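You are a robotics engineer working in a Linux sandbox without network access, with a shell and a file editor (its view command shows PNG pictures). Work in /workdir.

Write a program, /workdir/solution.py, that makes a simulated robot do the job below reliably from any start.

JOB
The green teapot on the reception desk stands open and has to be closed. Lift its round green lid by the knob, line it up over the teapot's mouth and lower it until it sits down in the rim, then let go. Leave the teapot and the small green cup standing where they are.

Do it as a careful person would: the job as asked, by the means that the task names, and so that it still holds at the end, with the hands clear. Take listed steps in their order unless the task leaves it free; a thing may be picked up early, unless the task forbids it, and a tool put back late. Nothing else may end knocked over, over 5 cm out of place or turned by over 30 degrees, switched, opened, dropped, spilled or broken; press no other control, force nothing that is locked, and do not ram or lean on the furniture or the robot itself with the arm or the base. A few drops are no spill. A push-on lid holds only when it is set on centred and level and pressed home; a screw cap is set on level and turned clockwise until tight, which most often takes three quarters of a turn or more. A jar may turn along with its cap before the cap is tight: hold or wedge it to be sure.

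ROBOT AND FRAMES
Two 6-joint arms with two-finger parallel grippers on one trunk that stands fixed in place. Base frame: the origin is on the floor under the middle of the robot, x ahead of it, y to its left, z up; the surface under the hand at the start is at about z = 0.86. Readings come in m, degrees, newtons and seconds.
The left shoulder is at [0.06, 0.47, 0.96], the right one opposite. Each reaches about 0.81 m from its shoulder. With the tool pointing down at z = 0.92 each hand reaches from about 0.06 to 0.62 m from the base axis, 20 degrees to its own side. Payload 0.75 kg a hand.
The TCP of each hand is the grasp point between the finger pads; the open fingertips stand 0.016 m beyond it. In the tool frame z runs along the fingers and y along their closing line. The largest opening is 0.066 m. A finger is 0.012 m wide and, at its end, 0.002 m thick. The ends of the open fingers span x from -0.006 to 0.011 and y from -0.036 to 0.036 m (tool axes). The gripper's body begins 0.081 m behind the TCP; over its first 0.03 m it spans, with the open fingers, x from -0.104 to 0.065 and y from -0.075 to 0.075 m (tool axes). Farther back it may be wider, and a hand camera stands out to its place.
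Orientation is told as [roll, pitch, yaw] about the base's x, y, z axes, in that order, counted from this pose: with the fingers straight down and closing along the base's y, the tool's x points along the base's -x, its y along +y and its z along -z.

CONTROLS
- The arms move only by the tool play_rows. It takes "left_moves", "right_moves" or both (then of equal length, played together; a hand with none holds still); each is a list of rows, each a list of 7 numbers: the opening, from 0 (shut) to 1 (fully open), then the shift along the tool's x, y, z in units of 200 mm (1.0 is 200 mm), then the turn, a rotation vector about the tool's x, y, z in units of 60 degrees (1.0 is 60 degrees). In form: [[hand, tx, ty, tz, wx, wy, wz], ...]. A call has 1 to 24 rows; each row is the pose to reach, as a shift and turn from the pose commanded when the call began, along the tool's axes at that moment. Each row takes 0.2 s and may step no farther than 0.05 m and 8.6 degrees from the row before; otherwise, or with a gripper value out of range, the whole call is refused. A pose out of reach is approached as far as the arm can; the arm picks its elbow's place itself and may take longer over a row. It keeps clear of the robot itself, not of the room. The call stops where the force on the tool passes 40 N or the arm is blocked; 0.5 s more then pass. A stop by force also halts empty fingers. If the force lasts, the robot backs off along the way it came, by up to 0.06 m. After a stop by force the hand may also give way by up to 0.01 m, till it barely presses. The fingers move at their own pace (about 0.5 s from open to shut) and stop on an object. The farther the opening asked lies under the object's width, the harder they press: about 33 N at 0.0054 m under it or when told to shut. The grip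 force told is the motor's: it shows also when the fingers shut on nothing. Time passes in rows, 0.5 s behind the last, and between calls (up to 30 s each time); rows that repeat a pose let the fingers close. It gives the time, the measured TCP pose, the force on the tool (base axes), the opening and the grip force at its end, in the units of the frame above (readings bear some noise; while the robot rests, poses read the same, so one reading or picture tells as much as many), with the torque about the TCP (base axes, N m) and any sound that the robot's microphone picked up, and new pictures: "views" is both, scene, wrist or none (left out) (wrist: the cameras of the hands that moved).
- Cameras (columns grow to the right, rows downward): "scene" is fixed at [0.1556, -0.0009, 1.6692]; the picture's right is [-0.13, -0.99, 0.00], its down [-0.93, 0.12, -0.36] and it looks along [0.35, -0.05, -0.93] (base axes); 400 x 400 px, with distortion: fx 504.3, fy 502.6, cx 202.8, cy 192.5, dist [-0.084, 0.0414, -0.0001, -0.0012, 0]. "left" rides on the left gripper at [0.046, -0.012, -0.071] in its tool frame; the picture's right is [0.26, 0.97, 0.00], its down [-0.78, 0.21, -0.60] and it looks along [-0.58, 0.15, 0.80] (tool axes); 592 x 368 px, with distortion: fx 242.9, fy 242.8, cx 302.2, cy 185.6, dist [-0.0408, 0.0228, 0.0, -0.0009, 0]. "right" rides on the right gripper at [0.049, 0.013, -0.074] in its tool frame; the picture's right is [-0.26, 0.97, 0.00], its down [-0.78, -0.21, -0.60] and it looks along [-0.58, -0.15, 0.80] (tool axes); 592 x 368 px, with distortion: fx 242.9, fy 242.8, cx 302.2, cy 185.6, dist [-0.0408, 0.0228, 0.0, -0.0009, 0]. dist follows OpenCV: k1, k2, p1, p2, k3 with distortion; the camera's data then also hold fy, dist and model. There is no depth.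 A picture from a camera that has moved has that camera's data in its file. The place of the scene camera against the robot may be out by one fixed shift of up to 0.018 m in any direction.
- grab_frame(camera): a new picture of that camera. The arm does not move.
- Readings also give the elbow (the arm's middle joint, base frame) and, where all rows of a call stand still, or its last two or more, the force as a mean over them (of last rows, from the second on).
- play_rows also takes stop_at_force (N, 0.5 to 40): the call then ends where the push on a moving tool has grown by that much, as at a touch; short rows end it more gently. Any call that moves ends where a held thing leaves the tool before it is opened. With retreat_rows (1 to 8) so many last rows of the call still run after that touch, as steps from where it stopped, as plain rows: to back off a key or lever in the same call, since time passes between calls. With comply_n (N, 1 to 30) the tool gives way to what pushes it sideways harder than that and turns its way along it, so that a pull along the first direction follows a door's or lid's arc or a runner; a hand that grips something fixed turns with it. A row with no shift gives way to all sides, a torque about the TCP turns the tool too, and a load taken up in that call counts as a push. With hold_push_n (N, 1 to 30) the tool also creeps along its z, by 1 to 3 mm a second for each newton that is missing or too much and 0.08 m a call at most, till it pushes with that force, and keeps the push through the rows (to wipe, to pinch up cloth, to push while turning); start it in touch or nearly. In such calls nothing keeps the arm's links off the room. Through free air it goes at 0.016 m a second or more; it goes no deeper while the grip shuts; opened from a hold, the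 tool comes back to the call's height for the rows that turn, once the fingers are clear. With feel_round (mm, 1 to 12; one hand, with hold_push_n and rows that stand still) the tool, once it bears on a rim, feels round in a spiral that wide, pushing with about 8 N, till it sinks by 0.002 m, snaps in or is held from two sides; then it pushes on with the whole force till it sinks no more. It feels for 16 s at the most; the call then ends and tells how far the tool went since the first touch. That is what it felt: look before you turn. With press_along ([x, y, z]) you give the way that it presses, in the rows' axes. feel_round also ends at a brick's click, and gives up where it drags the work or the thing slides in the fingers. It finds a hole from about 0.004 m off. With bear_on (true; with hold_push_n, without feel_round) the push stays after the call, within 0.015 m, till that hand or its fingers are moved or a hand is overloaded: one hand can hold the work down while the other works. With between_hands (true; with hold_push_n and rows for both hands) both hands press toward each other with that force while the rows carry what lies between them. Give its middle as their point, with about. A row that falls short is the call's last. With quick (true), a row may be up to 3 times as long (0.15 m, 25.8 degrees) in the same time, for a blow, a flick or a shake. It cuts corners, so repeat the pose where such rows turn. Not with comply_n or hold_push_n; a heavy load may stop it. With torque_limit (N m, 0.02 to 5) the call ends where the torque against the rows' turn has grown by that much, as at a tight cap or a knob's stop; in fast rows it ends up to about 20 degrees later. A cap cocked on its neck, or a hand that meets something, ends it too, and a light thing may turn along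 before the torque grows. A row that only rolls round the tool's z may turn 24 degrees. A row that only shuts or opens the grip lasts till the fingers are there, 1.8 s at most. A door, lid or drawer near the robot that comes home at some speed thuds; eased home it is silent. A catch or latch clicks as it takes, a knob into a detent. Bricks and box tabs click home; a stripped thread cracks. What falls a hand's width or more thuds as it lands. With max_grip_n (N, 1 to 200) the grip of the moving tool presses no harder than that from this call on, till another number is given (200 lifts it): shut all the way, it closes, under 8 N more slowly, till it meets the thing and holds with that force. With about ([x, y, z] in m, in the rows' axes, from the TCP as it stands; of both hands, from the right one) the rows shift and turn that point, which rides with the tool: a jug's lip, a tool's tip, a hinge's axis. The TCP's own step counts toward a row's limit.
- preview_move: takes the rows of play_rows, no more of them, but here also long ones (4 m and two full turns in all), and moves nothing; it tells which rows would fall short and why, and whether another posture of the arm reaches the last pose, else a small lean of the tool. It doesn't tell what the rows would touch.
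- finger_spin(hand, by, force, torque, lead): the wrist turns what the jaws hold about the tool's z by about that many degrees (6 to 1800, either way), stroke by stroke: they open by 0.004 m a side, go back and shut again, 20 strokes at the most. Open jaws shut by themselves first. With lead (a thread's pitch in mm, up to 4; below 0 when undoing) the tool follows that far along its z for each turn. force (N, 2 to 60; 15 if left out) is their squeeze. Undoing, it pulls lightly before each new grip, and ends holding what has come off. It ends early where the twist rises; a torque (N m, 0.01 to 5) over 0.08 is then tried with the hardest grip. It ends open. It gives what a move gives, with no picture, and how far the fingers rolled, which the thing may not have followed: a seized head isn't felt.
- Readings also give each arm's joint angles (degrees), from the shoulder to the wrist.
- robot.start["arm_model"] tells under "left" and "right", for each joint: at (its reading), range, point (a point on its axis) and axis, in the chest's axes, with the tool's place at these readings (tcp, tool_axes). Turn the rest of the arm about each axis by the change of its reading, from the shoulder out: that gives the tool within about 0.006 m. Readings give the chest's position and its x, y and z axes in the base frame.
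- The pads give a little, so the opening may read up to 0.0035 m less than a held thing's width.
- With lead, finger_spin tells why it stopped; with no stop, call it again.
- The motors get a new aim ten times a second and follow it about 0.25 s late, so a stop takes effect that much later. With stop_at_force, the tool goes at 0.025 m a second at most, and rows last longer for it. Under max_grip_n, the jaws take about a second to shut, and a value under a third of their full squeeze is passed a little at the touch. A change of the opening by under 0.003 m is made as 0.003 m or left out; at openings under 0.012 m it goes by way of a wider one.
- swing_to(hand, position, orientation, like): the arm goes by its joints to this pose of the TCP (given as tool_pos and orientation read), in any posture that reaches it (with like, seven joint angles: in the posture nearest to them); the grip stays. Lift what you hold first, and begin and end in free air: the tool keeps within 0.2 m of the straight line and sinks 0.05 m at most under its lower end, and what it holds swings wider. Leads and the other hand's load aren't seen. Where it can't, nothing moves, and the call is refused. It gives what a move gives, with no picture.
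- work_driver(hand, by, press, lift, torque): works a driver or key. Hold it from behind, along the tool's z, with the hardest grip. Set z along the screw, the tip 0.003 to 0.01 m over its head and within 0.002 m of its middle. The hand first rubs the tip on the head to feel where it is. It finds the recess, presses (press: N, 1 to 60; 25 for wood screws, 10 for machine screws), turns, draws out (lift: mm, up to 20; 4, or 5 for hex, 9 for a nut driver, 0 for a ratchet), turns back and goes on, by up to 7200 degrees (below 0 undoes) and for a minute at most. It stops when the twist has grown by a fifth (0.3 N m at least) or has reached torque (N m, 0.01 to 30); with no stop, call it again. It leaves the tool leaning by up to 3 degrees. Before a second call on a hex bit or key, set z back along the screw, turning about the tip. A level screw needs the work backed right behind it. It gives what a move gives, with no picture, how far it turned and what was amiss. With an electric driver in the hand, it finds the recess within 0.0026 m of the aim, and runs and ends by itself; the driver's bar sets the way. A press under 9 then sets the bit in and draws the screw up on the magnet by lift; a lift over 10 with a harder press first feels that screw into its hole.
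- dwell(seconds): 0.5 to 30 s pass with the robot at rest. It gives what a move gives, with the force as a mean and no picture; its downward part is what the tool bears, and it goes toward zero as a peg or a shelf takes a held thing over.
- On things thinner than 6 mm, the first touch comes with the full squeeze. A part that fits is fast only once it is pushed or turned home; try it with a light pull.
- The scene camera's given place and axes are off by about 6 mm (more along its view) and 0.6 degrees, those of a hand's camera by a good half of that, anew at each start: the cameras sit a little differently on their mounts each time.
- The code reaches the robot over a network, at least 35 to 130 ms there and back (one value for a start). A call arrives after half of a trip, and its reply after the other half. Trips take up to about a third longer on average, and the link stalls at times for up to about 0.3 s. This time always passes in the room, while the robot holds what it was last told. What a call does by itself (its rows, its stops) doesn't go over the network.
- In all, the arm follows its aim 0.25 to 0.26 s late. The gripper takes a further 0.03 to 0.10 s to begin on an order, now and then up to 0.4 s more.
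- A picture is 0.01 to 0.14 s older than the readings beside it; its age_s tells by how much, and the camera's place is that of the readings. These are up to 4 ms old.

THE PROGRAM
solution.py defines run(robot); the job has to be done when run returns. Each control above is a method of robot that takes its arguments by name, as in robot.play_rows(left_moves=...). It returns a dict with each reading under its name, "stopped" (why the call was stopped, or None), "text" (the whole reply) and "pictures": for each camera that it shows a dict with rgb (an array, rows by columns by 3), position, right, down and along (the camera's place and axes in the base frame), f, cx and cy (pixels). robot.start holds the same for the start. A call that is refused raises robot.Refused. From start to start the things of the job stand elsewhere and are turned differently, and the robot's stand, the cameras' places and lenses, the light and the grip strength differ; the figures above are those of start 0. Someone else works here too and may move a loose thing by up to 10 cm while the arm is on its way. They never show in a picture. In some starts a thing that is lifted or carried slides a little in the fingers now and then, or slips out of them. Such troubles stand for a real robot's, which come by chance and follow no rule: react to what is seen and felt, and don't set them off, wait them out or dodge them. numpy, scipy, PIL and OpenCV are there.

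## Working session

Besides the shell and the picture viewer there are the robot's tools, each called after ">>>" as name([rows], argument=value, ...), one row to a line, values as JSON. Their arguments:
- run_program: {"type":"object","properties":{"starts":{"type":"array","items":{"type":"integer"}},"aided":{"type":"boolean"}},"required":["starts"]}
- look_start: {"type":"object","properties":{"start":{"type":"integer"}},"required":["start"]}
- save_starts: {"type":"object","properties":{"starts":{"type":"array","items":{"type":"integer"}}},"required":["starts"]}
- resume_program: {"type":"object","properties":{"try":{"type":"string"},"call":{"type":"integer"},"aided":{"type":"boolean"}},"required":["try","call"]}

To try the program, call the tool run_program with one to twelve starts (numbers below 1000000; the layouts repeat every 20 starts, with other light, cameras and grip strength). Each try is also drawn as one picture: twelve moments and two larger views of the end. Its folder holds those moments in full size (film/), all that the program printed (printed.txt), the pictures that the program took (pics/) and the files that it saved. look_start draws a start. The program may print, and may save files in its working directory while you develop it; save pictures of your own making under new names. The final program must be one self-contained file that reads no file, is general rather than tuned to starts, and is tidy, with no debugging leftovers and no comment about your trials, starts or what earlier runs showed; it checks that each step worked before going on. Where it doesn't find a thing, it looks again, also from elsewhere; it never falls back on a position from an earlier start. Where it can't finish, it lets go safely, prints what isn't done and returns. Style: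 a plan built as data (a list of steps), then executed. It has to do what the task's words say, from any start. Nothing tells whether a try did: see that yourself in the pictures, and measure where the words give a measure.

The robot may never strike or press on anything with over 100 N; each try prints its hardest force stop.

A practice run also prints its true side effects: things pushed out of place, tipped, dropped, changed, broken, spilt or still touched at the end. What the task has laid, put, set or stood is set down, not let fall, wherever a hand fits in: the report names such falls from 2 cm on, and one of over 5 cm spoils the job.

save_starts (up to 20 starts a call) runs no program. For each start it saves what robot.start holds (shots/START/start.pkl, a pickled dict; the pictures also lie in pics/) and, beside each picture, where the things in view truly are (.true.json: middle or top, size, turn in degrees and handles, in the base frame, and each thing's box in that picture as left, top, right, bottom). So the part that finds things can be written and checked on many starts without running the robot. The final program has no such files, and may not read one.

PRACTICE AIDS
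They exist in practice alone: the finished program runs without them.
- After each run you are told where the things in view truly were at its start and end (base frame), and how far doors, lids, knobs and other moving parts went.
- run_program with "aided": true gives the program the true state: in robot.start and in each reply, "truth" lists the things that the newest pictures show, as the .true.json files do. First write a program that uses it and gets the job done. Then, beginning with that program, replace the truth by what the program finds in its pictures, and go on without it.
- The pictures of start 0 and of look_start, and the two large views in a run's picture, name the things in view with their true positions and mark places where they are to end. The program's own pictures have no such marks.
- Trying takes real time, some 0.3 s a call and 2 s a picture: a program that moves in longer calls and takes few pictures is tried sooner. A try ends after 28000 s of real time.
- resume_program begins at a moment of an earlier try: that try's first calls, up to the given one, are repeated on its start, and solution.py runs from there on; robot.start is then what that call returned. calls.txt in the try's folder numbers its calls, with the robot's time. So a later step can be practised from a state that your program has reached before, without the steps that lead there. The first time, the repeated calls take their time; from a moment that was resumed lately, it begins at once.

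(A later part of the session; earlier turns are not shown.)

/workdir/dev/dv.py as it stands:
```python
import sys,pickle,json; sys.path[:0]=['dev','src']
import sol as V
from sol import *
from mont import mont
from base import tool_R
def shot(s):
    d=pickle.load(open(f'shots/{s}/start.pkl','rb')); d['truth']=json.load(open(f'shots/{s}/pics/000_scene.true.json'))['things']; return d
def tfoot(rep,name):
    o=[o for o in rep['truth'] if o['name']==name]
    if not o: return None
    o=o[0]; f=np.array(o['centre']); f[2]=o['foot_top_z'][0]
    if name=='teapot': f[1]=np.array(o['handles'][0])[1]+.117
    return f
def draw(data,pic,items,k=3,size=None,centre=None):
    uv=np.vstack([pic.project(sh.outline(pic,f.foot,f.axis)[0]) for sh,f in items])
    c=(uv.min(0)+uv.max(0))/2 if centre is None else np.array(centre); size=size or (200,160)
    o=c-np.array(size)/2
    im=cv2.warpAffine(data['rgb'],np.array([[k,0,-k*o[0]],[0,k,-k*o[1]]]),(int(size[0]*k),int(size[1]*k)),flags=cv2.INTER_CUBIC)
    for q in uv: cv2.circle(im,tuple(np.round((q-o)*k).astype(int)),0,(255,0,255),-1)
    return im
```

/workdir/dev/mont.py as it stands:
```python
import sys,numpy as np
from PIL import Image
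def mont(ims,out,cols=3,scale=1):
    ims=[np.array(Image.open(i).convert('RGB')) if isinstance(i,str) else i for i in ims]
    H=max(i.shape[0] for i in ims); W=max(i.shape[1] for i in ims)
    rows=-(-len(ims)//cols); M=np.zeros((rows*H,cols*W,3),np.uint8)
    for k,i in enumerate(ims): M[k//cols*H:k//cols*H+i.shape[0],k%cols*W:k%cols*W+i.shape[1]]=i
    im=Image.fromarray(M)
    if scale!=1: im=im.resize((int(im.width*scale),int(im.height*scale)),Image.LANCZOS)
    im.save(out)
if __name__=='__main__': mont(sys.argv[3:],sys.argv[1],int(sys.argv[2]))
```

```bash
cd /workdir && cat src/b_arm.py src/c_plan.py
```

```text
# ---------------------------------------------------------------- moving

Pose = namedtuple("Pose", "position axes")
FINGERS_DOWN = np.diag([-1.0, 1.0, -1.0])
WRIST_TO_TOOL = np.array([[0.0, 0.0, 1.0], [0.0, 1.0, 0.0], [-1.0, 0.0, 0.0]])
PINCH = np.array([0.0035, 0.0, 0.0055])  # where the knob's middle lies between the pads (tool axes)
JOINT_GRAIN = np.radians([0.03, 0.05, 0.06, 0.2, 0.1, 0.2])  # smaller joint steps are left out


class Trouble(Exception):
    """A step did not work."""


def tool_axes(heading, tilt):
    """Fingers that close level and lean `tilt` degrees from straight down toward `heading`."""
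    return Rotation.from_euler("yz", [-tilt, heading], degrees=True).as_matrix() @ FINGERS_DOWN


def shifted(pose, by):
    return Pose(pose.position + by, pose.axes)


class Arm:
    """One arm: its kinematics, and moves that take up the play of its soft joints."""

    def __init__(self, robot, side, readings):
        self.robot, self.side, self.readings = robot, side, readings
        model = readings["arm_model"][side]
        points = np.array([model["point"][1], model["point"][3], model["point"][5], model["tcp"]])
        self.shoulder = points[0] + readings["chest position"]
        self.upper, self.fore, self.hand = np.linalg.norm(np.diff(points, axis=0), axis=1)
        self.inward = -np.sign(self.shoulder[1])  # the sign of a heading toward the robot's middle
        self.rest = Pose(np.array([0.25, -0.31 * self.inward, 1.12]), tool_axes(30 * self.inward, 15))
        self.opening = 1.0
        self.forget_play()

    @property
    def pose(self):
        turned = Rotation.from_euler("xyz", self.readings[self.side + "_orientation"], degrees=True)
        return Pose(np.array(self.readings[self.side + "_tool_pos"]), turned.as_matrix() @ FINGERS_DOWN)

    @property
    def width(self):
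        return self.readings[self.side + "_gripper_width"]

    def heading_to(self, point):
        return np.degrees(np.arctan2(*(point - self.shoulder)[1::-1]))

    def joints(self, pose):
        """Waist, upper arm's rise, elbow's bend, forearm's roll, wrist's bend and roll, in radians."""
        wrist = pose.position - self.hand * pose.axes[:, 2] - self.shoulder
        cosine = (wrist @ wrist - self.upper ** 2 - self.fore ** 2) / (2 * self.upper * self.fore)
        bend = np.arccos(np.clip(cosine, -1, 1))
        waist = np.arctan2(wrist[1], wrist[0])
        rise = (np.arctan2(wrist[2], np.hypot(*wrist[:2]))
                + np.arctan2(self.fore * np.sin(bend), self.upper + self.fore * np.cos(bend)))
        forearm = Rotation.from_euler("ZY", [waist, bend - rise]).as_matrix()
        m = forearm.T @ pose.axes @ WRIST_TO_TOOL.T
        return np.array([waist, rise, bend, np.arctan2(m[1, 0], -m[2, 0]),
                         np.arccos(np.clip(m[0, 0], -1, 1)), np.arctan2(m[0, 1], m[0, 2])])

    def pose_at(self, joints):
        waist, rise, bend = joints[:3]
        upper, forearm = Rotation.from_euler("ZY", [[waist, -rise], [waist, bend - rise]]).as_matrix()
        axes = forearm @ Rotation.from_euler("XYX", joints[3:]).as_matrix() @ WRIST_TO_TOOL
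        return Pose(self.shoulder + self.upper * upper[:, 0] + self.fore * forearm[:, 0]
                    + self.hand * axes[:, 2], axes)

    def ease(self, pose):
        """Degrees left to the nearest joint limit, straight elbow or straight wrist."""
        _, rise, bend, roll, wrist, spin = np.degrees(self.joints(pose))
        return min(2 * (rise - 10), bend - 14, 160 - bend, (150 - abs(roll)) / 2,
                   wrist - 12, 2 * (124 - wrist), (165 - abs(spin)) / 2)

    def play(self, joints):
        """How far each joint's aim has to go back before the joint follows; it grows with the load."""
        lever = self.upper * np.cos(joints[1]) + self.fore * np.cos(joints[1] - joints[2])
        return np.radians([0.3, 4.7 * max(lever, 0.2), 1.0, 0.1, 0.4, 0.1])

    def forget_play(self):
        self.slack_up = self.slack_down = 0.3 * self.play(self.joints(self.pose))

    def route(self, target, pace):
        """Joint angles row by row along the straight line, bridging what the arm can't pass."""
        start = self.pose
        shift, twist = target.position - start.position, rotvec_of(target.axes @ start.axes.T)
        count = int(max(np.linalg.norm(shift) / pace, np.degrees(np.linalg.norm(twist)) / 6)) + 1
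        path = [self.joints(start)]
        for share in np.arange(1, count + 1) / count:
            pose = Pose(start.position + share * shift, turn(share * twist) @ start.axes)
            if share == 1 or self.ease(pose) > 3:
                joints = self.joints(pose)
                gap = np.linalg.norm(pose.position - self.pose_at(path[-1]).position)
                rows = int(max(gap / pace, np.degrees(np.abs(joints - path[-1]).max()) / 12)) + 1
                path += list(np.linspace(path[-1], joints, rows + 1)[1:])
        return path[1:]

    def rows(self, aims):
        """The rows of play_rows that lead from the first of these joint aims through the others."""
        poses = [self.pose_at(aims[0])]
        for before, aim in zip(aims, aims[1:]):
            last, pose = poses[-1], self.pose_at(aim)
            count = int(max(np.linalg.norm(pose.position - last.position) / 0.044,
                            np.degrees(np.linalg.norm(rotvec_of(last.axes.T @ pose.axes))) / 7.2)) + 1
            poses += [self.pose_at(joints) for joints in np.linspace(before, aim, count + 1)[1:]]
        origin, axes = poses[0]
        return [[self.opening, *((pose.position - origin) @ axes / 0.2).tolist(),
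                 *(np.degrees(rotvec_of(axes.T @ pose.axes)) / 60).tolist()] for pose in poses[1:]]

    def follow(self, path):
        """Plays a joint path, leading each joint by its play, and learns the play from the result."""
        start = self.joints(self.pose)
        held, turned_at, way, lead, aims = start, start, np.zeros(6), np.zeros(6), [start]
        for joints in path:
            moves = np.abs(joints - held) > JOINT_GRAIN
            new_way = np.where(moves, np.sign(joints - held), way)
            turned_at, way = np.where(new_way != way, held, turned_at), new_way
            lead = (way > 0) * self.slack_up - (way < 0) * self.slack_down
            if len(aims) == 1:
                aims.append(held + lead)
            held = np.where(moves, joints, held)
            aims.append(held + lead)
        rows = self.rows(aims + aims[-1:])
        if len(rows) > 24:
            self.follow(path[:len(path) // 2])
            self.follow(path[len(path) // 2:])
            return
        self.send(rows)
        reached = self.joints(self.pose)
        usual, short = self.play(reached), (held - reached) * way
        moved = (reached - turned_at) * way > JOINT_GRAIN / 2
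        play = self.slack_up + self.slack_down
        play = np.where(np.abs(lead) > play / 2, np.clip(play + 0.7 * short, 0.6 * usual, 1.3 * usual), play)
        if np.abs(reached - start)[:3].max() > np.radians(15):
            play = usual
        ahead = np.where(moved, 0.0, 0.08 * usual)
        self.slack_up = np.where(way > 0, ahead, np.where(way < 0, play - ahead, np.minimum(self.slack_up, play)))
        self.slack_down = play - self.slack_up

    def send(self, rows, **options):
        try:
            reply = self.robot.play_rows(**{self.side + "_moves": rows}, **options)
        except self.robot.Refused as refusal:
            raise Trouble(f"a move of the {self.side} arm was refused: {refusal}") from refusal
        self.readings.update(reply)
        if reply["stopped"] or "out of reach" in reply["text"]:
            self.forget_play()
            raise Trouble(f"the {self.side} arm did not get there: {reply['stopped'] or 'out of reach'}")

    def move(self, target, pace=0.03, within=None):
        """Goes to the target, `pace` m a row; with `within`, corrects until it reads that near."""
        if self.ease(target) < 0:
            raise Trouble(f"the {self.side} arm can't reach {np.round(target.position, 3)}")
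        for _ in range(5):
            self.follow(self.route(target, pace))
            if within is None or np.linalg.norm((self.pose.position - target.position) * [1, 1, 0.6]) < within:
                break

    def grip(self, opening, **options):
        self.opening = opening
        self.send([[opening, 0, 0, 0, 0, 0, 0]] * 3, **options)


# ---------------------------------------------------------------- choosing the way

# The open hand as balls: x, y, z (tool axes) and radius, in mm.
HAND_BALLS = np.array([(3, -36, 8, 9), (3, 36, 8, 9), (2, -42, -20, 15), (2, 42, -20, 15),
                       (0, -50, -55, 22), (0, 50, -55, 22), (0, -50, -100, 30), (0, 50, -100, 30),
                       (0, 0, -105, 35), (48, -12, -72, 20), (48, 12, -72, 20), (-78, 0, -95, 35),
                       (-45, 0, -120, 25), (0, 0, -150, 40), (0, 0, -200, 40)]) / 1000
STANDOFFS = (0.11, 0.055, 0.02, 0.0)  # the hand looks at the knob from these distances
HOVER = 0.032  # the lid's foot travels this far over the rim
SEATED_KNOB = SEATED_FOOT + KNOB_HEIGHT
CARRY_Z = DESK_Z + RIM_HEIGHT + HOVER + KNOB_HEIGHT

# One carry of the lid, at one tilt of the hand: to a bare `spot` of the desk, or onto the pot (None).
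Leg = namedtuple("Leg", "merit arm tilt pick_heading drop_heading spot")
FAIR_MERIT = 0.05
merit_of = itemgetter(0)


def pinching(knob, axes, standoff=0.0):
    """The tool's pose with the knob between the pads, or `standoff` short of that, looking down at the lid."""
    dip = turn([0.0, 3.5 * max(standoff - 0.02, 0.0), 0.0])
    return Pose(knob - axes @ PINCH + standoff * (0.1 * UP - axes[:, 2]), axes @ dip)


def at_height(point, z):
    return np.append(point[:2], z)


def is_on_pot(knob):
    return knob[2] > DESK_Z + RIM_HEIGHT


def hand_balls(pose):
    return HAND_BALLS[:, :3] @ pose.axes.T + pose.position


def clearance(pose, points, radii=0.0):
    gaps = cdist(hand_balls(pose), points) - HAND_BALLS[:, 3:] - radii
    return gaps.min(initial=1.0)


def free_to_rise(knob, things):
    """The nearest place to the knob from where the lid can rise past everything."""
    places = knob + np.vstack([ring(radius, count=24) for radius in np.arange(0, 0.07, 0.008)])
    room = cdist(places[:, :2], things[things[:, 2] > knob[2] - 0.015, :2]).min(axis=1, initial=1.0)
    return places[np.minimum(room, LID.radius + 0.014).argmax()]


def best_heading(arm, knob, tilt, things):
    """The merit (0 to 1, below 0: unfit) and the heading of the best way to come at a knob."""
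    options, foot = [], free_to_rise(knob, things)
    column = np.linspace(foot, at_height(foot, CARRY_Z), 4)[1:]
    for swing in range(-70, 71, 10):
        heading = arm.heading_to(knob) + swing
        axes = tool_axes(heading, tilt)
        poses = [pinching(knob, axes, standoff) for standoff in STANDOFFS] + [pinching(at, axes) for at in column]
        merit = min(1.0, (min(arm.ease(pose) for pose in poses) - 8) / 28)
        if merit > 0:
            merit = min(merit, (min(clearance(pose, things) for pose in poses) - 0.006) / 0.025)
        options.append((merit - 0.1 * (heading / 90) ** 2 - 0.1 * (swing / 70) ** 2, heading))
    return max(options)


def best_leg(arm, knob, goal, things, spot=None):
    """The best way for this arm to take the knob to the goal; its merit is below 0 if there is none."""
    legs = []
    for tilt in range(45 if is_on_pot(knob) else 20, 61, 5):  # on the pot, the knob shows only from the side
        merit, drop_heading = best_heading(arm, goal, tilt, things)
        pick_merit, pick_heading = best_heading(arm, knob, tilt, things) if merit > 0 else (merit, 0.0)
        legs.append(Leg(min(merit, pick_merit) * (1 - tilt / 150), arm, tilt, pick_heading, drop_heading, spot))
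    return max(legs, key=merit_of)


def choose_leg(carriers, arms, knob, seat, things, spots):
    """Straight onto the pot if one of the carriers can; else to a spot from where one of the arms goes on."""
    best = max((best_leg(arm, knob, seat, things) for arm in carriers), key=merit_of)
    if best.merit < FAIR_MERIT:
        for spot in sorted(spots, key=lambda spot: max(np.linalg.norm(spot - arm.shoulder) for arm in arms))[:16]:
            rest = spot + UP * KNOB_HEIGHT
            onward = max(best_leg(arm, rest, seat, things).merit for arm in arms)
            if onward > max(best.merit, 1.5 * FAIR_MERIT):
                leg = max((best_leg(arm, knob, rest, things, spot) for arm in carriers), key=merit_of)
                best = max(best, leg._replace(merit=min(leg.merit, onward)), key=merit_of)
    if best.merit <= 0:
        raise Trouble("there is no clear way to the lid and on to the pot")
    return best
```

```bash
cd /workdir && cat src/d_job.py; cat dev/spy.py dev/h_cock.py
```

```text
# ---------------------------------------------------------------- the job

class Job:
    """What is known of the desk, and the steps; each raises Trouble if it did not work."""

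    def __init__(self, robot):
        self.robot = robot
        readings = dict(robot.start)
        self.arms = [Arm(robot, side, readings) for side in ("left", "right")]
        self.camera_at, self.mount_error = {}, {}
        for arm in self.arms:
            picture = Picture(robot.start["pictures"][arm.side])
            self.camera_at[arm] = (picture.position - arm.pose.position) @ arm.pose.axes
            self.mount_error[arm] = camera_mount_error(picture, *arm.pose)
        self.scene_shift = np.zeros(3)  # from the scene camera's frame to that of the arms
        self.pot = self.lid = self.things = self.spots = None
        self.leg = self.picked_at = None
        self.seen_pot = self.seen_lid = None  # as the watching hand sees them
        self.misreads = []  # from the knob as the carrier reads it to the knob as the watcher sees it
        self.closed = False

    @property
    def knob(self):
        return knob_of(self.lid)

    @property
    def seat(self):
        return self.pot + UP * SEATED_KNOB

    @property
    def carrier(self):
        return self.leg.arm

    @property
    def watcher(self):
        return self.other(self.carrier)

    @property
    def holding(self):
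        return self.leg is not None and 0.008 < self.carrier.width < KNOB_WIDTH + 0.004

    def other(self, arm):
        return self.arms[1 - self.arms.index(arm)]

    # ------------------------------------------------------------ looking

    def scene(self):
        return Picture(self.robot.grab_frame(camera="scene")["pictures"]["scene"], self.scene_shift)

    def view(self, arm):
        data = self.robot.grab_frame(camera=arm.side)["pictures"][arm.side]
        if self.mount_error[arm] is None and arm.opening == 1.0:
            self.mount_error[arm] = camera_mount_error(Picture(data), *arm.pose)
        error = self.mount_error[arm]
        return Picture(data, 0.0 if error is None else arm.pose.axes @ error)

    def desk_views(self):
        """Pictures of the desk: from the scene camera, then from each hand, turned this way and that."""
        yield self.scene()
        yield self.scene()
        for arm in reversed(self.arms):
            for heading in (30, 55, 5, 80, -20):
                arm.move(Pose(arm.rest.position, tool_axes(heading * arm.inward, 12)))
                yield self.view(arm)
            arm.move(arm.rest)

    def face_pot(self, arm, aside=0):
        """Puts the hand's camera where it sees the mouth from the side and a little from above."""
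        rim, other = self.pot + UP * RIM_HEIGHT, self.other(arm).pose
        swept = np.vstack([hand_balls(shifted(other, UP * dz)) for dz in (0.0, -0.025, -0.05)])
        options = []
        for distance, swing, tilt in product((0.22, 0.24, 0.26, 0.30), range(-30, 31, 10), (28, 35)):
            heading = arm.heading_to(rim) + swing
            axes = tool_axes(heading + 6 * arm.inward, tilt)
            pose = Pose(rim - distance * tool_axes(heading, 71)[:, 2] - axes @ self.camera_at[arm], axes)
            room = min(clearance(pose, self.things) + 0.01, clearance(pose, swept, np.tile(HAND_BALLS[:, 3], 3)))
            merit = min(arm.ease(pose) / 15, room / 0.045, 1.0)
            options.append((merit - 2 * distance - 0.001 * (abs(swing - aside) + tilt), merit, pose))
        _, merit, pose = max(options, key=merit_of)
        if merit < 0.4:
            raise Trouble(f"the {arm.side} hand has no room to look at the pot")
        arm.move(pose, within=0.008)

    def lid_on_pot(self, arm):
        """Looks at the pot from this hand: the lid that lies on it (or None), and whether it sits in the rim."""
        picture = self.view(arm)
        pot = find_near(picture, CLOSED_POT, self.pot, spread=0.045, zoom=0.14)
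        lid = find_on_pot(picture, pot.foot + pot.axis * SEATED_FOOT, pot.axis)
        knob = picture.project(knob_of(lid)).reshape(1, 1, 2)
        if pot.match < 0.2 or lid.match < 0.4 or picture.sample(picture.green, knob).item() < 0.5:
            return None, False
        belly = pot.foot + pot.axis * POT.waist
        astray = lid.foot - lid.axis * (SEATED_FOOT - POT.waist) - belly  # a seated lid's axis meets the belly's middle
        seated = np.linalg.norm(np.cross(astray, unit(belly - picture.position))) < 0.0058
        return lid._replace(foot=lid.foot - belly + self.pot + UP * POT.waist), seated

    # ------------------------------------------------------------ steps: survey

    def retire(self, arm):
        if np.linalg.norm(arm.pose.position - arm.rest.position) > 0.03:
            risen = Pose(at_height(arm.pose.position, CARRY_Z), arm.pose.axes)
            if arm.pose.position[2] < CARRY_Z - 0.01 and arm.ease(risen) > 0:
                arm.move(risen)
            arm.move(arm.rest)

    def clear_hands(self):
        for arm in self.arms:
            self.retire(arm)

    def find_pot(self):
        for picture in self.desk_views():
            fit = max(find_on_desk(picture, POT, open_mouth=True), find_on_desk(picture, CLOSED_POT), key=match_of)
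            if fit.match > 0.35:
                self.pot = standing(picture, POT, fit)
                return
        raise Trouble("the teapot is not to be seen")

    def find_lid(self):
        for count, picture in enumerate(self.desk_views()):
            fit = find_on_desk(picture, LID)
            if fit.match > 0.5:
                self.lid = Fit(standing(picture, LID, fit), UP, fit.match)
                return
            if count == 1 and self.find_lid_on_pot():
                return
        raise Trouble("the lid is not to be seen with its knob up")

    def find_lid_on_pot(self):
        self.things, _ = map_desk(self.scene(), self.pot, self.pot)
        sightings = []
        for arm in self.arms:
            self.face_pot(arm)
            sightings.append(self.lid_on_pot(arm))
            self.clear_hands()
        self.closed = all(seated for _, seated in sightings)
        lids = [lid for lid, _ in sightings if lid]
        if lids:
            self.lid = max(lids, key=match_of)
        return bool(lids)

    def choose_way(self):
        self.things, self.spots = map_desk(self.scene(), self.pot, self.lid.foot)
        self.leg = choose_leg(self.arms, self.arms, self.knob, self.seat, self.things, self.spots)

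    # ------------------------------------------------------------ steps: taking the lid

    def sight_lid(self, spread):
        """Measures the lid from the carrying hand; gives how far off the expected place it lies."""
        picture, (foot, axis, _) = self.view(self.carrier), self.lid
        if not is_on_pot(self.knob):
            fit = find_near(picture, LID, foot, axis, spread, zoom=4 * spread)
        elif np.linalg.norm(self.knob - picture.position) > 0.125:
            pot = find_near(picture, CLOSED_POT, foot - UP * SEATED_FOOT, spread=spread, zoom=3 * spread)
            fit = find_on_pot(picture, pot.foot + pot.axis * SEATED_FOOT, pot.axis)
        else:
            fit = find_near(picture, KNOB, foot, axis, spread, lean=0.3)
        moved = fit.foot - self.lid.foot
        if fit.match < 0.33 or np.linalg.norm(moved) > 1.3 * spread:
            raise Trouble("the lid is not where it was")
        self.lid = fit
        return moved

    def grip_axes(self):
        axes = tool_axes(self.leg.pick_heading, self.leg.tilt)
        square = turn_onto(UP, self.lid.axis) @ axes
        return square if self.carrier.ease(pinching(self.knob, square)) > 8 else axes

    def look_at_lid(self):
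        pose = pinching(self.knob, self.grip_axes(), STANDOFFS[0])
        self.carrier.move(Pose(at_height(pose.position, max(CARRY_Z, pose.position[2])), pose.axes))
        self.carrier.move(pose, pace=0.02, within=0.008)
        knob_z = self.knob[2]
        shift = self.sight_lid(0.035) * [1, 1, 0]
        if np.linalg.norm(self.scene_shift + shift) < 0.04:
            for places in (self.scene_shift, self.pot, self.things, self.spots):
                places += shift
        self.leg = choose_leg([self.carrier], self.arms, at_height(self.knob, knob_z), self.seat,
                              self.things, self.spots)

    def reach_knob(self):
        arm = self.carrier
        for standoff, spread in zip(STANDOFFS[1:-1], (0.02, 0.012)):
            axes = self.grip_axes()
            arm.move(pinching(self.knob, axes, standoff), pace=0.015, within=0.004)
            self.sight_lid(spread)
        for _ in range(6):
            arm.move(pinching(self.knob, axes), pace=0.006)
            self.sight_lid(0.01)
            off = (self.knob - arm.pose.position) @ arm.pose.axes - PINCH
            if np.all(np.abs(off) < (0.0016, 0.0025, 0.002)):
                return
        if np.abs(off).max() > 0.0035:
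            raise Trouble("the fingers did not come round the knob")

    def check_hold(self):
        if not self.holding:
            raise Trouble("the knob is not in the fingers")

    def held_lid(self):
        """The lid as the carrying hand's camera sees it in the fingers."""
        self.check_hold()
        pose = self.carrier.pose
        axis = pose.axes @ self.picked_at.axes.T @ self.lid.axis
        return find_near(self.view(self.carrier), LID, pose.position + pose.axes @ PINCH - axis * KNOB_HEIGHT,
                         axis, spread=0.008, zoom=0.04, lean=4.0, reach=10)

    def grip_knob(self):
        self.carrier.grip(0.0)
        self.picked_at = self.carrier.pose
        self.check_hold()

    def lift_lid(self):
        arm = self.carrier
        arm.move(shifted(arm.pose, UP * 0.015), pace=0.008, within=0.004)
        lid = self.held_lid()
        off = (knob_of(lid) - arm.pose.position) @ arm.pose.axes - PINCH
        if lid.match < 0.25 or max(abs(off[0]), off[2]) > 0.0045 or angle_between(lid.axis, self.lid.axis) > 15:
            raise Trouble("the lid hangs badly in the fingers")
        free = free_to_rise(self.knob, self.things)
        if np.any(free != self.knob):
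            arm.move(shifted(arm.pose, free - self.knob), pace=0.01)
        arm.move(pinching(at_height(free, CARRY_Z), tool_axes(self.leg.pick_heading, self.leg.tilt)),
                 pace=0.02, within=0.008)
        self.check_hold()

    def carry_lid(self):
        goal = self.pot if self.leg.spot is None else self.leg.spot
        self.carrier.move(pinching(at_height(goal, CARRY_Z), tool_axes(self.leg.drop_heading, self.leg.tilt)),
                          pace=0.02, within=0.005)
        self.check_hold()

    # ------------------------------------------------------------ steps: closing the pot

    def watch_mouth(self):
        for aside in (0, 25, -25):
            self.face_pot(self.watcher, aside)
            self.seen_pot = find_near(self.view(self.watcher), POT, self.pot, spread=0.05, zoom=0.16, open_mouth=True)
            if self.seen_pot.match > 0.35:
                return
        raise Trouble("the teapot's mouth is not where it was")

    def steer_lid(self, shift, levelling=np.zeros(3), pace=0.008, within=None):
        """Shifts the held lid, and turns it about its brim's middle as far as the arm can."""
        arm = self.carrier
        position, axes = arm.pose
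        brim = position + axes @ PINCH - UP * (KNOB_HEIGHT - SKIRT_HEIGHT)
        for share in (1.0, 0.6, 0.3, 0.0):
            turned = turn(share * levelling)
            target = Pose(brim + shift + turned @ (position - brim), turned @ axes)
            if arm.ease(target) > 2:
                break
        arm.move(target, pace, within)
        self.check_hold()

    def measure_lid(self):
        """Where the held lid is over the rim; its range from the watcher is a mean over the last looks."""
        picture, pose, pot = self.view(self.watcher), self.carrier.pose, self.seen_pot
        again = fit_shape(picture, POT, pot.foot, pot.axis, lean=0.05, keep_range=True)
        if again.match < 0.2 or np.linalg.norm(again.foot - pot.foot) > 0.005:
            raise Trouble("the teapot has moved")
        read = pot.foot + turn_onto(UP, pot.axis) @ (pose.position + pose.axes @ PINCH - pot.foot)
        axis, misread = (self.seen_lid.axis, np.mean(self.misreads[-4:], axis=0)) if self.misreads else (pot.axis, 0)
        lid = Fit(read + misread - axis * KNOB_HEIGHT, axis, 0.0)
        if self.misreads and lid_over_rim(lid, pot)[2] < SKIRT_HEIGHT + 0.004:
            lid = fit_shape(picture, DOME, lid.foot, axis, lean=0.5, reach=4, keep_range=True)
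        else:
            spread = 0.012 if self.misreads else 0.035
            lid = find_near(picture, LID, lid.foot, axis, spread, zoom=3 * spread, lean=3.0)
            self.misreads.append(knob_of(lid) - read)
            sight = unit(lid.foot - picture.position)
            excess = (self.misreads[-1] - np.mean(self.misreads[-4:], axis=0)) @ sight
            lid = lid._replace(foot=lid.foot - excess * sight)
        if lid.match < 0.2:
            raise Trouble("the lid is not to be seen over the mouth")
        self.seen_lid = lid
        return lid_over_rim(lid, pot)

    def line_up(self):
        self.misreads = []
        for count in range(8):
            off = self.measure_lid() - UP * (HOVER + SKIRT_HEIGHT)
            lid, pot = self.seen_lid, self.seen_pot
            lean = angle_between(lid.axis, pot.axis)
            if np.linalg.norm(off[:2]) < 0.004 and off[2] < 0.008 and lean < 1.5 + 0.7 * count:
                return
            self.steer_lid(-off, rotvec_of(turn_onto(lid.axis, pot.axis)), within=0.003)
            if np.linalg.norm(off) > 0.02 or lean > 5:
                self.misreads = []
        raise Trouble("the lid does not come level over the mouth")

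    def sink(self, aim):
        """Lowers the lid at `aim` from the rim's middle; tells whether it came down into the rim."""
        off = lid_over_rim(self.seen_lid, self.seen_pot)
        for count, gap in enumerate((0.026, 0.008, 0.007, 0.007, 0.007)):
            self.steer_lid(aim + UP * (SKIRT_HEIGHT + gap) - off, pace=0.006)
            off = self.measure_lid()
            if count and np.linalg.norm((off - aim)[:2]) < 0.0015:
                break
        held_up = 0.0
        while off[2] > 0.001 and held_up < 0.005:
            before, step = off[2], np.clip(off[2], 0.0025, 0.005)
            self.steer_lid((aim - off) * [1, 1, 0] * (before > SKIRT_HEIGHT + 0.002) - UP * step, pace=0.002)
            off = self.measure_lid()
            held_up = max(held_up + step - (before - off[2]), 0.0) * (off[2] < SKIRT_HEIGHT + 0.004)
        return off[2] < 0.003 and angle_between(self.seen_lid.axis, self.seen_pot.axis) < 4

    def seat_lid(self):
        away = unit((self.seen_pot.foot - self.watcher.pose.position) * [1, 1, 0])
        for aside in (0.0, -0.0035, 0.0035):
            if self.sink(aside * away):
                return
            self.steer_lid(UP * HOVER, within=0.005)
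            self.watch_mouth()
            self.line_up()
        raise Trouble("the lid does not go down into the rim")

    def let_go(self):
        arm = self.carrier
        arm.grip(1.0)
        if arm.width < 0.05:
            raise Trouble("the fingers did not open")
        self.back_off()

    def back_off(self):
        arm = self.carrier
        for rise, back in ((0.015, 0.01), (0.03, 0.07)):
            target = shifted(arm.pose, UP * rise - back * arm.pose.axes[:, 2])
            if arm.ease(target) > 0:
                arm.move(target, pace=0.012)

    def check_closed(self):
        _, seated = self.lid_on_pot(self.watcher)
        self.retire(self.watcher)
        self.face_pot(self.carrier)
        self.closed = self.lid_on_pot(self.carrier)[1] and seated
        if not self.closed:
            raise Trouble("the lid does not sit level in the rim")

    # ------------------------------------------------------------ steps: the lid back onto the desk

    def come_down(self):
        pose = self.carrier.pose
        low = self.picked_at.position[2] + 0.018
        if pose.position[2] > low + 0.005:
            self.carrier.move(Pose(at_height(pose.position, low), pose.axes), pace=0.015)
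        self.check_hold()

    def set_down(self):
        """Lowers the held lid in small steps until it sinks no more."""
        arm, held_up = self.carrier, 0.0
        while held_up < 0.006:
            before = arm.pose.position[2]
            arm.move(shifted(arm.pose, -UP * 0.004), pace=0.002)
            sunk = before - arm.pose.position[2]
            held_up = held_up + 0.004 - sunk if sunk < 0.0025 else 0.0

    def take_back(self):
        """Takes the held lid back to just over the place where it was picked up."""
        arm = self.carrier
        if np.linalg.norm((arm.pose.position - self.picked_at.position)[:2]) > 0.02:
            for position, axes in (arm.pose, self.picked_at):
                arm.move(pinching(at_height(position + axes @ PINCH, CARRY_Z), axes), pace=0.02, within=0.006)
        self.come_down()

    def free_hand(self):
        """After a trouble: puts down what is held, and gets the open hand out of the way."""
        if self.leg is None:
            return
        with suppress(Trouble):
            self.retire(self.watcher)
        for step in (self.take_back, self.set_down):
            with suppress(Trouble):
                self.check_hold()
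                step()
        if self.carrier.opening < 1.0:
            self.let_go()
        elif np.linalg.norm(self.carrier.pose.position - self.knob) < 0.08:
            self.back_off()


# ---------------------------------------------------------------- the plan

Step = namedtuple("Step", "name action")
ROUNDS = 10

SURVEY = [Step("clear the view", Job.clear_hands),
          Step("find the teapot", Job.find_pot),
          Step("find the lid", Job.find_lid)]
FETCH = [Step("choose the arm and its way", Job.choose_way),
         Step("look at the lid from near", Job.look_at_lid),
         Step("bring the fingers round the knob", Job.reach_knob),
         Step("grip the knob", Job.grip_knob),
         Step("lift the lid", Job.lift_lid),
         Step("carry the lid", Job.carry_lid)]
CLOSE = [Step("watch the mouth with the other hand", Job.watch_mouth),
         Step("line the lid up over the mouth", Job.line_up),
         Step("lower the lid into the rim", Job.seat_lid),
         Step("let go", Job.let_go),
         Step("check that the lid sits in the rim", Job.check_closed),
         Step("take the hands away", Job.clear_hands)]
PASS_ON = [Step("bring the lid down to a bare spot", Job.come_down),
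           Step("set the lid down for a new grip", Job.set_down),
           Step("let go", Job.let_go)]
RECOVER = [Step("free the hand", Job.free_hand),
           Step("take the hands away", Job.clear_hands)]


def execute(job, steps):
    """Takes the steps in their order; tells whether all of them worked."""
    for step in steps:
        try:
            step.action(job)
        except Trouble as trouble:
            print(f"Could not {step.name}: {trouble}.")
            return False
    return True


def run(robot):
    job = Job(robot)
    for _ in range(ROUNDS):
        worked = execute(job, SURVEY)
        if worked and not job.closed:
            worked = execute(job, FETCH) and execute(job, CLOSE if job.leg.spot is None else PASS_ON)
        if not worked:
            execute(job, RECOVER)
        if job.closed:
            print("The lid sits in the teapot's rim.")
            return
    print("Not done: the lid is not seen to sit in the teapot's rim.")


import pickle as _pk, time as _tm, traceback as _tb
class _Spy:
    def __init__(s,r): s.r=r; s.start=r.start; s.Refused=r.Refused; s.log=[('start',r.start)]; s.tag=''; s.ev=[]
    def __getattr__(s,n):
        def f(**k):
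            rep=getattr(s.r,n)(**k); s.log.append((s.tag,dict(rep,args=k))); return rep
        return f
_run=run
def run(robot):
    spy=_Spy(robot); G=globals()
    def wrapstep(st):
        def f(job):
            spy.tag=st.action.__name__; spy.job=job
            if '_hook' in G: G['_hook'](job,spy.tag)
            try: st.action(job)
            except Trouble as t: spy.ev.append((len(spy.log)-1,spy.tag,'trouble',str(t))); raise
            if spy.tag in('choose_way','look_at_lid'): l=job.leg; spy.ev.append((len(spy.log)-1,spy.tag,'leg',(l.arm.side,l.tilt,round(l.pick_heading),round(l.drop_heading),round(float(l.merit),2),l.spot,np.round(job.scene_shift[:2]*1e3))))
        return Step(st.name,f)
    for n in('SURVEY','FETCH','CLOSE','PASS_ON','RECOVER'): G[n][:]=[wrapstep(s) for s in G[n]]
    fs=fit_shape
    def fit(p,sh,*a,**k):
        r=fs(p,sh,*a,**k); spy.ev.append((len(spy.log)-1,spy.tag,'fit',([n for n in G if G[n] is sh][0],tuple(r),p.position,a,k))); return r
    G['fit_shape']=fit
    ml=Job.measure_lid
    def mlid(s):
        r=ml(s); l,p=s.seen_lid,s.seen_pot; spy.ev.append((len(spy.log)-1,spy.tag,'off',(r,turn_onto(p.axis,UP)@l.axis,l.match,p.match))); return r
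    Job.measure_lid=mlid
    lp=Job.lid_on_pot
    def lop(s,a):
        l,ok=lp(s,a)
        if l: spy.ev.append((len(spy.log)-1,spy.tag,'off',(lid_over_rim(l,Fit(s.pot,UP,1)),l.axis,l.match,ok)))
        return l,ok
    Job.lid_on_pot=lop
    rw=Arm.rows
    def rows(s,aims): spy.ev.append((len(spy.log),spy.tag,'aims',(s.side,np.array(aims),s.slack_up,s.slack_down))); return rw(s,aims)
    Arm.rows=rows
    fo=Arm.follow
    def follow(s,path): spy.ev.append((len(spy.log),spy.tag,'path',np.array(path))); return fo(s,path)
    Arm.follow=follow
    try: _run(spy)
    finally: _pk.dump(spy.log,open('log.pkl','wb')); _pk.dump(spy.ev,open('ev.pkl','wb'))

_n=[0]; ROUNDS=10
_OFF=[(6,0),(-6,0),(0,6),(0,-6),(9,9),(-3,-1)]
def _seat(job):
    if _n[0]<len(_OFF):
        a=np.append(_OFF[_n[0]],0)/1e3; _n[0]+=1; print('aim',a,'sink says',job.sink(a))
    else: Job.seat_lid(job); _n[0]+=1
_seat.__name__='seat_lid'
def _check(job):
    Job.check_closed(job)
    if _n[0]<=len(_OFF): job.closed=False; job._force=True; raise Trouble('CHECK SAID SEATED')
_check.__name__='check_closed'
CLOSE[2]=Step('seat',_seat); CLOSE[4]=Step('check',_check)
_flp=Job.find_lid_on_pot
def _f(job):
    r=_flp(job); print('on pot',r,job.closed)
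    if _n[0]<=len(_OFF): job.closed=False
    return r
Job.find_lid_on_pot=_f
```

```bash
cd /workdir && cat dev/rep.py; cat dev/show.py; cat runs/012_start13/printed.txt; cat runs/012_start14/printed.txt; ls runs/012_start13
```

```text
from dv import *
np.set_printoptions(precision=1,suppress=True,linewidth=170)
def thing(r,n): 
    o=[o for o in r.get('truth',[]) if o['name']==n]; return o[0] if o else None
def rep(run,full=True):
    L=pickle.load(open(f'{run}/log.pkl','rb')); E=pickle.load(open(f'{run}/ev.pkl','rb'))
    print('==',run)
    for i,(tag,r) in enumerate(L):
        if i==0: continue
        a=r['args']; s=''
        if 'camera' in a:
            s='see '+a['camera'][0]
            l,p=thing(r,'teapot lid'),thing(r,'teapot')
            for e in E:
                if e[0]==i and e[2]=='fit' and tag not in('find_pot','find_lid'): s+=' %s%.2f'%(e[3][0][0],e[3][1][2])
                if e[0]==i and e[2]=='off': s+=' off%s ax%s'%(e[3][0]*1e3,np.degrees(e[3][1][:2]))
            if l and p:
                c=np.array(l['centre'])-tfoot(r,'teapot')-[0,0,.129]
                s+=' | true%s tilt %s'%(c*1e3,l.get('tilt_deg',l.get('tilt')))
        else:
            h=[k for k in a if k.endswith('_moves')]
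            if h:
                h=h[0][:-6]; s='mv %s n%d %s w%.1f F%s %s'%(h[0],len(a[h+'_moves']),np.array(r[h+'_tool_pos'])*1e3,r[h+'_gripper_width']*1e3,np.round(r[h+'_contact_force']),r['stopped'] or '')
        for e in E:
            if e[0]==i and e[2] in('leg','trouble'): s+='\n      >> %s %s'%(e[2],e[3])
        if full or 'see' in s or '>>' in s: print(i,'%.0f'%r.get('time',0),tag[:9],s)
if __name__=='__main__':
    for run in sys.argv[2:]: rep(run,sys.argv[1]=='f')
from dv import *
def frames(run,idx,k=2,size=(260,200)):
    L=pickle.load(open(f'{run}/log.pkl','rb')); E=pickle.load(open(f'{run}/ev.pkl','rb')); out=[]
    for i in idx:
        r=L[i][1]; data=list(r['pictures'].values())[0]; pic=Picture(data); it=[]
        for e in E:
            if e[0]==i and e[2]=='fit': it.append((getattr(V,e[3][0]),Fit(*e[3][1]))); pic.position=e[3][2]
        out.append(draw(data,pic,it,k,size))
    return out
if __name__=='__main__':
    ims=[]
    for a in sys.argv[1:]:
        r,i=a.split(':'); ims+=frames('runs/'+r,map(int,i.split(',')))
    mont(ims,'pics/z.png',3); print('ok')
aim [0.006 0.    0.   ] sink says True
Could not check: CHECK SAID SEATED.
on pot True True
aim [-0.006  0.     0.   ] sink says False
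Could not check: the lid does not sit level in the rim.
on pot True False
aim [0.    0.006 0.   ] sink says True
Could not check: CHECK SAID SEATED.
on pot True True
aim [ 0.    -0.006  0.   ] sink says False
Could not check: the lid does not sit level in the rim.
on pot True False
Could not bring the fingers round the knob: the lid is not where it was.
on pot True False
aim [0.009 0.009 0.   ] sink says False
Could not check: the lid does not sit level in the rim.
on pot True False
Could not bring the fingers round the knob: the lid is not where it was.
on pot True False
Could not bring the fingers round the knob: the lid is not where it was.
on pot True False
Could not bring the fingers round the knob: the lid is not where it was.
on pot True False
Could not bring the fingers round the knob: the lid is not where it was.
Not done: the lid is not seen to sit in the teapot's rim.
aim [0.006 0.    0.   ] sink says False
Could not check: the lid does not sit level in the rim.
on pot True False
Could not seat: the lid is not to be seen over the mouth.
on pot True False
aim [0.    0.006 0.   ] sink says False
Could not check: the lid does not sit level in the rim.
on pot True False
Could not bring the fingers round the knob: the lid is not where it was.
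on pot True False
Could not bring the fingers round the knob: the lid is not where it was.
on pot True False
Could not bring the fingers round the knob: the lid is not where it was.
on pot True False
Could not bring the fingers round the knob: the lid is not where it was.
on pot True False
Could not bring the fingers round the knob: the lid is not where it was.
on pot True False
Could not bring the fingers round the knob: the lid is not where it was.
on pot True False
aim [ 0.    -0.006  0.   ] sink says True
Could not check: CHECK SAID SEATED.
Not done: the lid is not seen to sit in the teapot's rim.
calls.txt
ev.pkl
film
film.png
log.pkl
pics
printed.txt
solution.py
```

```bash
cd /workdir && export PYTHONPATH=dev && python3 dev/rep.py s runs/012_start13 runs/012_start14 | grep -E "==|look_at|reach_kno|trouble|leg" | cut -c1-190
```

```text
Traceback (most recent call last):
  File "/workdir/dev/rep.py", line 1, in <module>
    from dv import *
  File "/workdir/dev/dv.py", line 2, in <module>
    import sol as V
  File "/workdir/dev/sol.py", line 7, in <module>
    import cv2
ModuleNotFoundError: No module named 'cv2'
```

```bash
cd /workdir && echo $PYTHONPATH; python3 dev/rep.py s runs/012_start13 runs/012_start14 | grep -E "==|look_at|reach_kno|trouble|leg" | cut -c1-190
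```

```text
== runs/012_start13
      >> leg ('left', 45, -19, 1, 0.61, None, array([0., 0.]))
8 0 look_at_l see l L0.79 | true[ -70. -200. -109.] tilt 0
      >> leg ('left', 50, -17, 3, 0.57, None, array([27., -2.]))
10 0 reach_kno see l L0.79 | true[ -70. -200. -109.] tilt 0
12 0 reach_kno see l L0.96 | true[ -70. -200. -109.] tilt 0
14 0 reach_kno see l L0.89 | true[ -70. -200. -109.] tilt 0
16 0 reach_kno see l L0.82 | true[ -70. -200. -109.] tilt 0
18 0 reach_kno see l L0.84 | true[ -70. -200. -109.] tilt 0
      >> trouble CHECK SAID SEATED
      >> leg ('left', 45, 3, 3, 0.68, None, array([27., -2.]))
68 0 look_at_l see l C0.67 D0.30 D0.43 D0.29 D0.43 | true[2. 1. 0.] tilt 0
      >> leg ('left', 45, 3, 3, 0.68, None, array([27., -2.]))
70 0 reach_kno see l C0.54 D0.49 D0.43 D0.47 D0.45 | true[2. 1. 0.] tilt 0
72 0 reach_kno see l K0.50 | true[2. 1. 0.] tilt 0
74 0 reach_kno see l K0.55 | true[2. 1. 0.] tilt 0
      >> trouble the lid does not sit level in the rim
      >> leg ('left', 45, 2, 3, 0.64, None, array([27., -2.]))
121 0 look_at_l see l C0.70 D0.42 D0.41 D0.41 D0.49 | true[-3.  1.  1.] tilt 8
      >> leg ('left', 45, 3, 3, 0.66, None, array([23.,  7.]))
123 0 reach_kno see l C0.44 D0.28 D0.28 D0.37 D0.28 | true[-3.  1.  1.] tilt 8
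125 0 reach_kno see l K0.49 | true[-3.  1.  1.] tilt 8
127 0 reach_kno see l K0.56 | true[-3.  1.  1.] tilt 8
      >> trouble CHECK SAID SEATED
      >> leg ('left', 45, 4, 3, 0.67, None, array([23.,  7.]))
177 0 look_at_l see l C0.60 D0.47 D0.51 D0.51 D0.47 | true[-1.  3.  0.] tilt 0
      >> leg ('left', 45, 3, 3, 0.68, None, array([29., -3.]))
179 0 reach_kno see l C0.42 D0.53 D0.52 D0.50 D0.51 | true[-1.  3.  0.] tilt 0
181 0 reach_kno see l K0.50 | true[-1.  3.  0.] tilt 0
183 0 reach_kno see l K0.57 | true[-1.  3.  0.] tilt 0
      >> trouble the lid does not sit level in the rim
      >> leg ('left', 45, 4, 3, 0.64, None, array([29., -3.]))
231 0 look_at_l see l C0.37 D0.38 D0.50 D0.51 D0.51 | true[ 0. -4.  1.] tilt 12
      >> leg ('left', 45, 2, 2, 0.68, None, array([11., -3.]))
233 0 reach_kno see l C0.19 D0.39 D0.38 D0.38 D0.38 | true[ 0. -4.  1.] tilt 12
235 0 reach_kno see l K0.36 | true[ 0. -4.  1.] tilt 12
      >> trouble the lid is not where it was
      >> leg ('left', 45, 2, 2, 0.67, None, array([11., -3.]))
254 0 look_at_l see l C0.52 D0.69 D0.66 D0.67 D0.69 | true[ 0. -4.  1.] tilt 12
      >> leg ('left', 45, 3, 2, 0.67, None, array([20., -7.]))
256 0 reach_kno see l C0.28 D0.35 D0.33 D0.39 D0.40 | true[ 0. -4.  1.] tilt 12
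258 0 reach_kno see l K0.41 | true[ 0. -4.  1.] tilt 12
260 0 reach_kno see l K0.39 | true[ 0. -4.  1.] tilt 12
262 0 reach_kno see l K0.34 | true[ 0. -4.  1.] tilt 12
      >> trouble the lid does not sit level in the rim
      >> leg ('left', 45, 1, 2, 0.68, None, array([20., -7.]))
313 0 look_at_l see l C0.38 D0.63 D0.56 D0.58 D0.58 | true[6. 2. 2.] tilt 21
      >> leg ('left', 45, 2, 2, 0.68, None, array([26., -9.]))
315 0 reach_kno see l C0.23 D0.28 D0.23 D0.24 D0.23 | true[6. 2. 2.] tilt 21
      >> trouble the lid is not where it was
      >> leg ('left', 45, 2, 2, 0.68, None, array([26., -9.]))
334 0 look_at_l see l C0.18 D0.25 D0.29 D0.28 D0.35 | true[6. 2. 2.] tilt 21
      >> leg ('left', 45, 6, 2, 0.68, None, array([26., -9.]))
336 0 reach_kno see l C0.22 D0.20 D0.23 D0.19 D0.29 | true[6. 2. 2.] tilt 21
      >> trouble the lid is not where it was
      >> leg ('left', 45, 2, 2, 0.68, None, array([26., -9.]))
355 0 look_at_l see l C0.20 D0.26 D0.34 D0.27 D0.25 | true[6. 2. 2.] tilt 21
      >> leg ('left', 45, 6, 2, 0.68, None, array([26., -9.]))
357 0 reach_kno see l C0.26 D0.28 D0.31 D0.31 D0.33 | true[6. 2. 2.] tilt 21
      >> trouble the lid is not where it was
      >> leg ('left', 45, 2, 2, 0.68, None, array([26., -9.]))
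376 0 look_at_l see l C0.20 D0.28 D0.36 D0.30 D0.27 | true[6. 2. 2.] tilt 21
      >> leg ('left', 45, 6, 2, 0.68, None, array([26., -9.]))
378 0 reach_kno see l C0.25 D0.33 D0.29 D0.28 D0.25 | true[6. 2. 2.] tilt 21
      >> trouble the lid is not where it was
== runs/012_start14
      >> leg ('right', 55, -7, 24, 0.34, None, array([0., 0.]))
8 0 look_at_l see r L0.78 | true[ -70. -200. -109.] tilt 0
      >> leg ('right', 55, -10, 22, 0.35, None, array([ 19., -19.]))
10 0 reach_kno see r L0.93 | true[ -70. -200. -109.] tilt 0
12 0 reach_kno see r L0.88 | true[ -70. -200. -109.] tilt 0
14 0 reach_kno see r L0.83 | true[ -70. -200. -109.] tilt 0
      >> trouble the lid does not sit level in the rim
      >> leg ('right', 55, 22, 22, 0.37, None, array([ 19., -19.]))
59 0 look_at_l see r C0.28 D0.65 D0.68 D0.65 D0.66 | true[3. 0. 1.] tilt 9
      >> leg ('right', 60, 12, 12, 0.39, None, array([ 15., -18.]))
61 0 reach_kno see r C0.35 D0.57 D0.56 D0.60 D0.56 | true[3. 0. 1.] tilt 9
63 0 reach_kno see r K0.57 | true[3. 0. 1.] tilt 9
65 0 reach_kno see r K0.45 | true[3. 0. 1.] tilt 9
67 0 reach_kno see r K0.43 | true[3. 0. 1.] tilt 9
      >> trouble the lid is not to be seen over the mouth
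      >> leg ('right', 55, 22, 22, 0.36, None, array([ 15., -18.]))
118 0 look_at_l see r C0.44 D0.72 D0.46 D0.51 D0.47 | true[-4. -1.  1.] tilt 15
      >> leg ('right', 55, 22, 23, 0.37, None, array([ 13., -14.]))
120 0 reach_kno see r C0.47 D0.57 D0.61 D0.60 D0.62 | true[-4. -1.  1.] tilt 15
122 0 reach_kno see r K0.67 | true[-4. -1.  1.] tilt 15
124 0 reach_kno see r K0.51 | true[-4. -1.  1.] tilt 15
      >> trouble the lid does not sit level in the rim
      >> leg ('right', 55, 23, 23, 0.37, None, array([ 13., -14.]))
174 0 look_at_l see r C0.41 D0.57 D0.58 D0.58 D0.59 | true[0. 3. 1.] tilt 9
      >> leg ('right', 60, 13, 13, 0.4, None, array([  9., -16.]))
176 0 reach_kno see r C0.23 D0.31 D0.24 D0.34 D0.32 | true[0. 3. 1.] tilt 9
178 0 reach_kno see r K0.41 | true[0. 3. 1.] tilt 9
      >> trouble the lid is not where it was
      >> leg ('right', 60, 13, 13, 0.38, None, array([  9., -16.]))
197 0 look_at_l see r C0.44 D0.54 D0.57 D0.54 D0.52 | true[0. 3. 1.] tilt 9
      >> leg ('right', 60, 12, 12, 0.38, None, array([ 12., -19.]))
199 0 reach_kno see r C0.29 D0.30 D0.28 D0.34 D0.34 | true[0. 3. 1.] tilt 9
201 0 reach_kno see r K0.56 | true[0. 3. 1.] tilt 9
      >> trouble the lid is not where it was
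      >> leg ('right', 60, 12, 12, 0.37, None, array([ 12., -19.]))
220 0 look_at_l see r C0.42 D0.52 D0.50 D0.56 D0.53 | true[0. 3. 1.] tilt 9
      >> leg ('right', 60, 12, 13, 0.39, None, array([ 11., -19.]))
222 0 reach_kno see r C0.26 D0.27 D0.25 D0.31 D0.27 | true[0. 3. 1.] tilt 9
      >> trouble the lid is not where it was
      >> leg ('right', 60, 12, 13, 0.38, None, array([ 11., -19.]))
241 0 look_at_l see r C0.47 D0.53 D0.51 D0.55 D0.48 | true[0. 3. 1.] tilt 9
      >> leg ('right', 60, 12, 13, 0.4, None, array([ 10., -19.]))
243 0 reach_kno see r C0.27 D0.32 D0.33 D0.33 D0.44 | true[0. 3. 1.] tilt 9
245 0 reach_kno see r K0.52 | true[0. 3. 1.] tilt 9
      >> trouble the lid is not where it was
      >> leg ('right', 60, 12, 13, 0.39, None, array([ 10., -19.]))
264 0 look_at_l see r C0.46 D0.51 D0.53 D0.56 D0.59 | true[0. 3. 1.] tilt 9
      >> leg ('right', 60, 12, 13, 0.39, None, array([ 11., -18.]))
266 0 reach_kno see r C0.30 D0.29 D0.25 D0.34 D0.34 | true[0. 3. 1.] tilt 9
268 0 reach_kno see r K0.48 | true[0. 3. 1.] tilt 9
      >> trouble the lid is not where it was
      >> leg ('right', 60, 12, 13, 0.38, None, array([ 11., -18.]))
287 0 look_at_l see r C0.49 D0.54 D0.51 D0.47 D0.55 | true[0. 3. 1.] tilt 9
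      >> leg ('right', 60, 12, 13, 0.39, None, array([ 11., -18.]))
289 0 reach_kno see r C0.26 D0.29 D0.36 D0.35 D0.38 | true[0. 3. 1.] tilt 9
291 0 reach_kno see r K0.59 | true[0. 3. 1.] tilt 9
      >> trouble the lid is not where it was
      >> leg ('right', 60, 12, 13, 0.38, None, array([ 11., -18.]))
310 0 look_at_l see r C0.46 D0.46 D0.58 D0.56 D0.52 | true[0. 3. 1.] tilt 9
      >> leg ('right', 60, 12, 13, 0.38, None, array([ 12., -18.]))
312 0 reach_kno see r C0.32 D0.33 D0.29 D0.29 D0.37 | true[0. 3. 1.] tilt 9
314 0 reach_kno see r K0.48 | true[0. 3. 1.] tilt 9
316 0 reach_kno see r K0.49 | true[0. 3. 1.] tilt 9
      >> trouble CHECK SAID SEATED
```

```bash
cd /workdir && cat dev/dv.py; python3 dev/show.py 012_start14:174,176,178,197,199,201 012_start13:231,233,235,313,315,336
```

```text
import sys,pickle,json; sys.path[:0]=['dev','src']
import sol as V
from sol import *
from mont import mont
from base import tool_R
def shot(s):
    d=pickle.load(open(f'shots/{s}/start.pkl','rb')); d['truth']=json.load(open(f'shots/{s}/pics/000_scene.true.json'))['things']; return d
def tfoot(rep,name):
    o=[o for o in rep['truth'] if o['name']==name]
    if not o: return None
    o=o[0]; f=np.array(o['centre']); f[2]=o['foot_top_z'][0]
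    if name=='teapot': f[1]=np.array(o['handles'][0])[1]+.117
    return f
def draw(data,pic,items,k=3,size=None,centre=None):
    uv=np.vstack([pic.project(sh.outline(pic,f.foot,f.axis)[0]) for sh,f in items])
    c=(uv.min(0)+uv.max(0))/2 if centre is None else np.array(centre); size=size or (200,160)
    o=c-np.array(size)/2
    im=cv2.warpAffine(data['rgb'],np.array([[k,0,-k*o[0]],[0,k,-k*o[1]]]),(int(size[0]*k),int(size[1]*k)),flags=cv2.INTER_CUBIC)
    for q in uv: cv2.circle(im,tuple(np.round((q-o)*k).astype(int)),0,(255,0,255),-1)
    return im
ok
```

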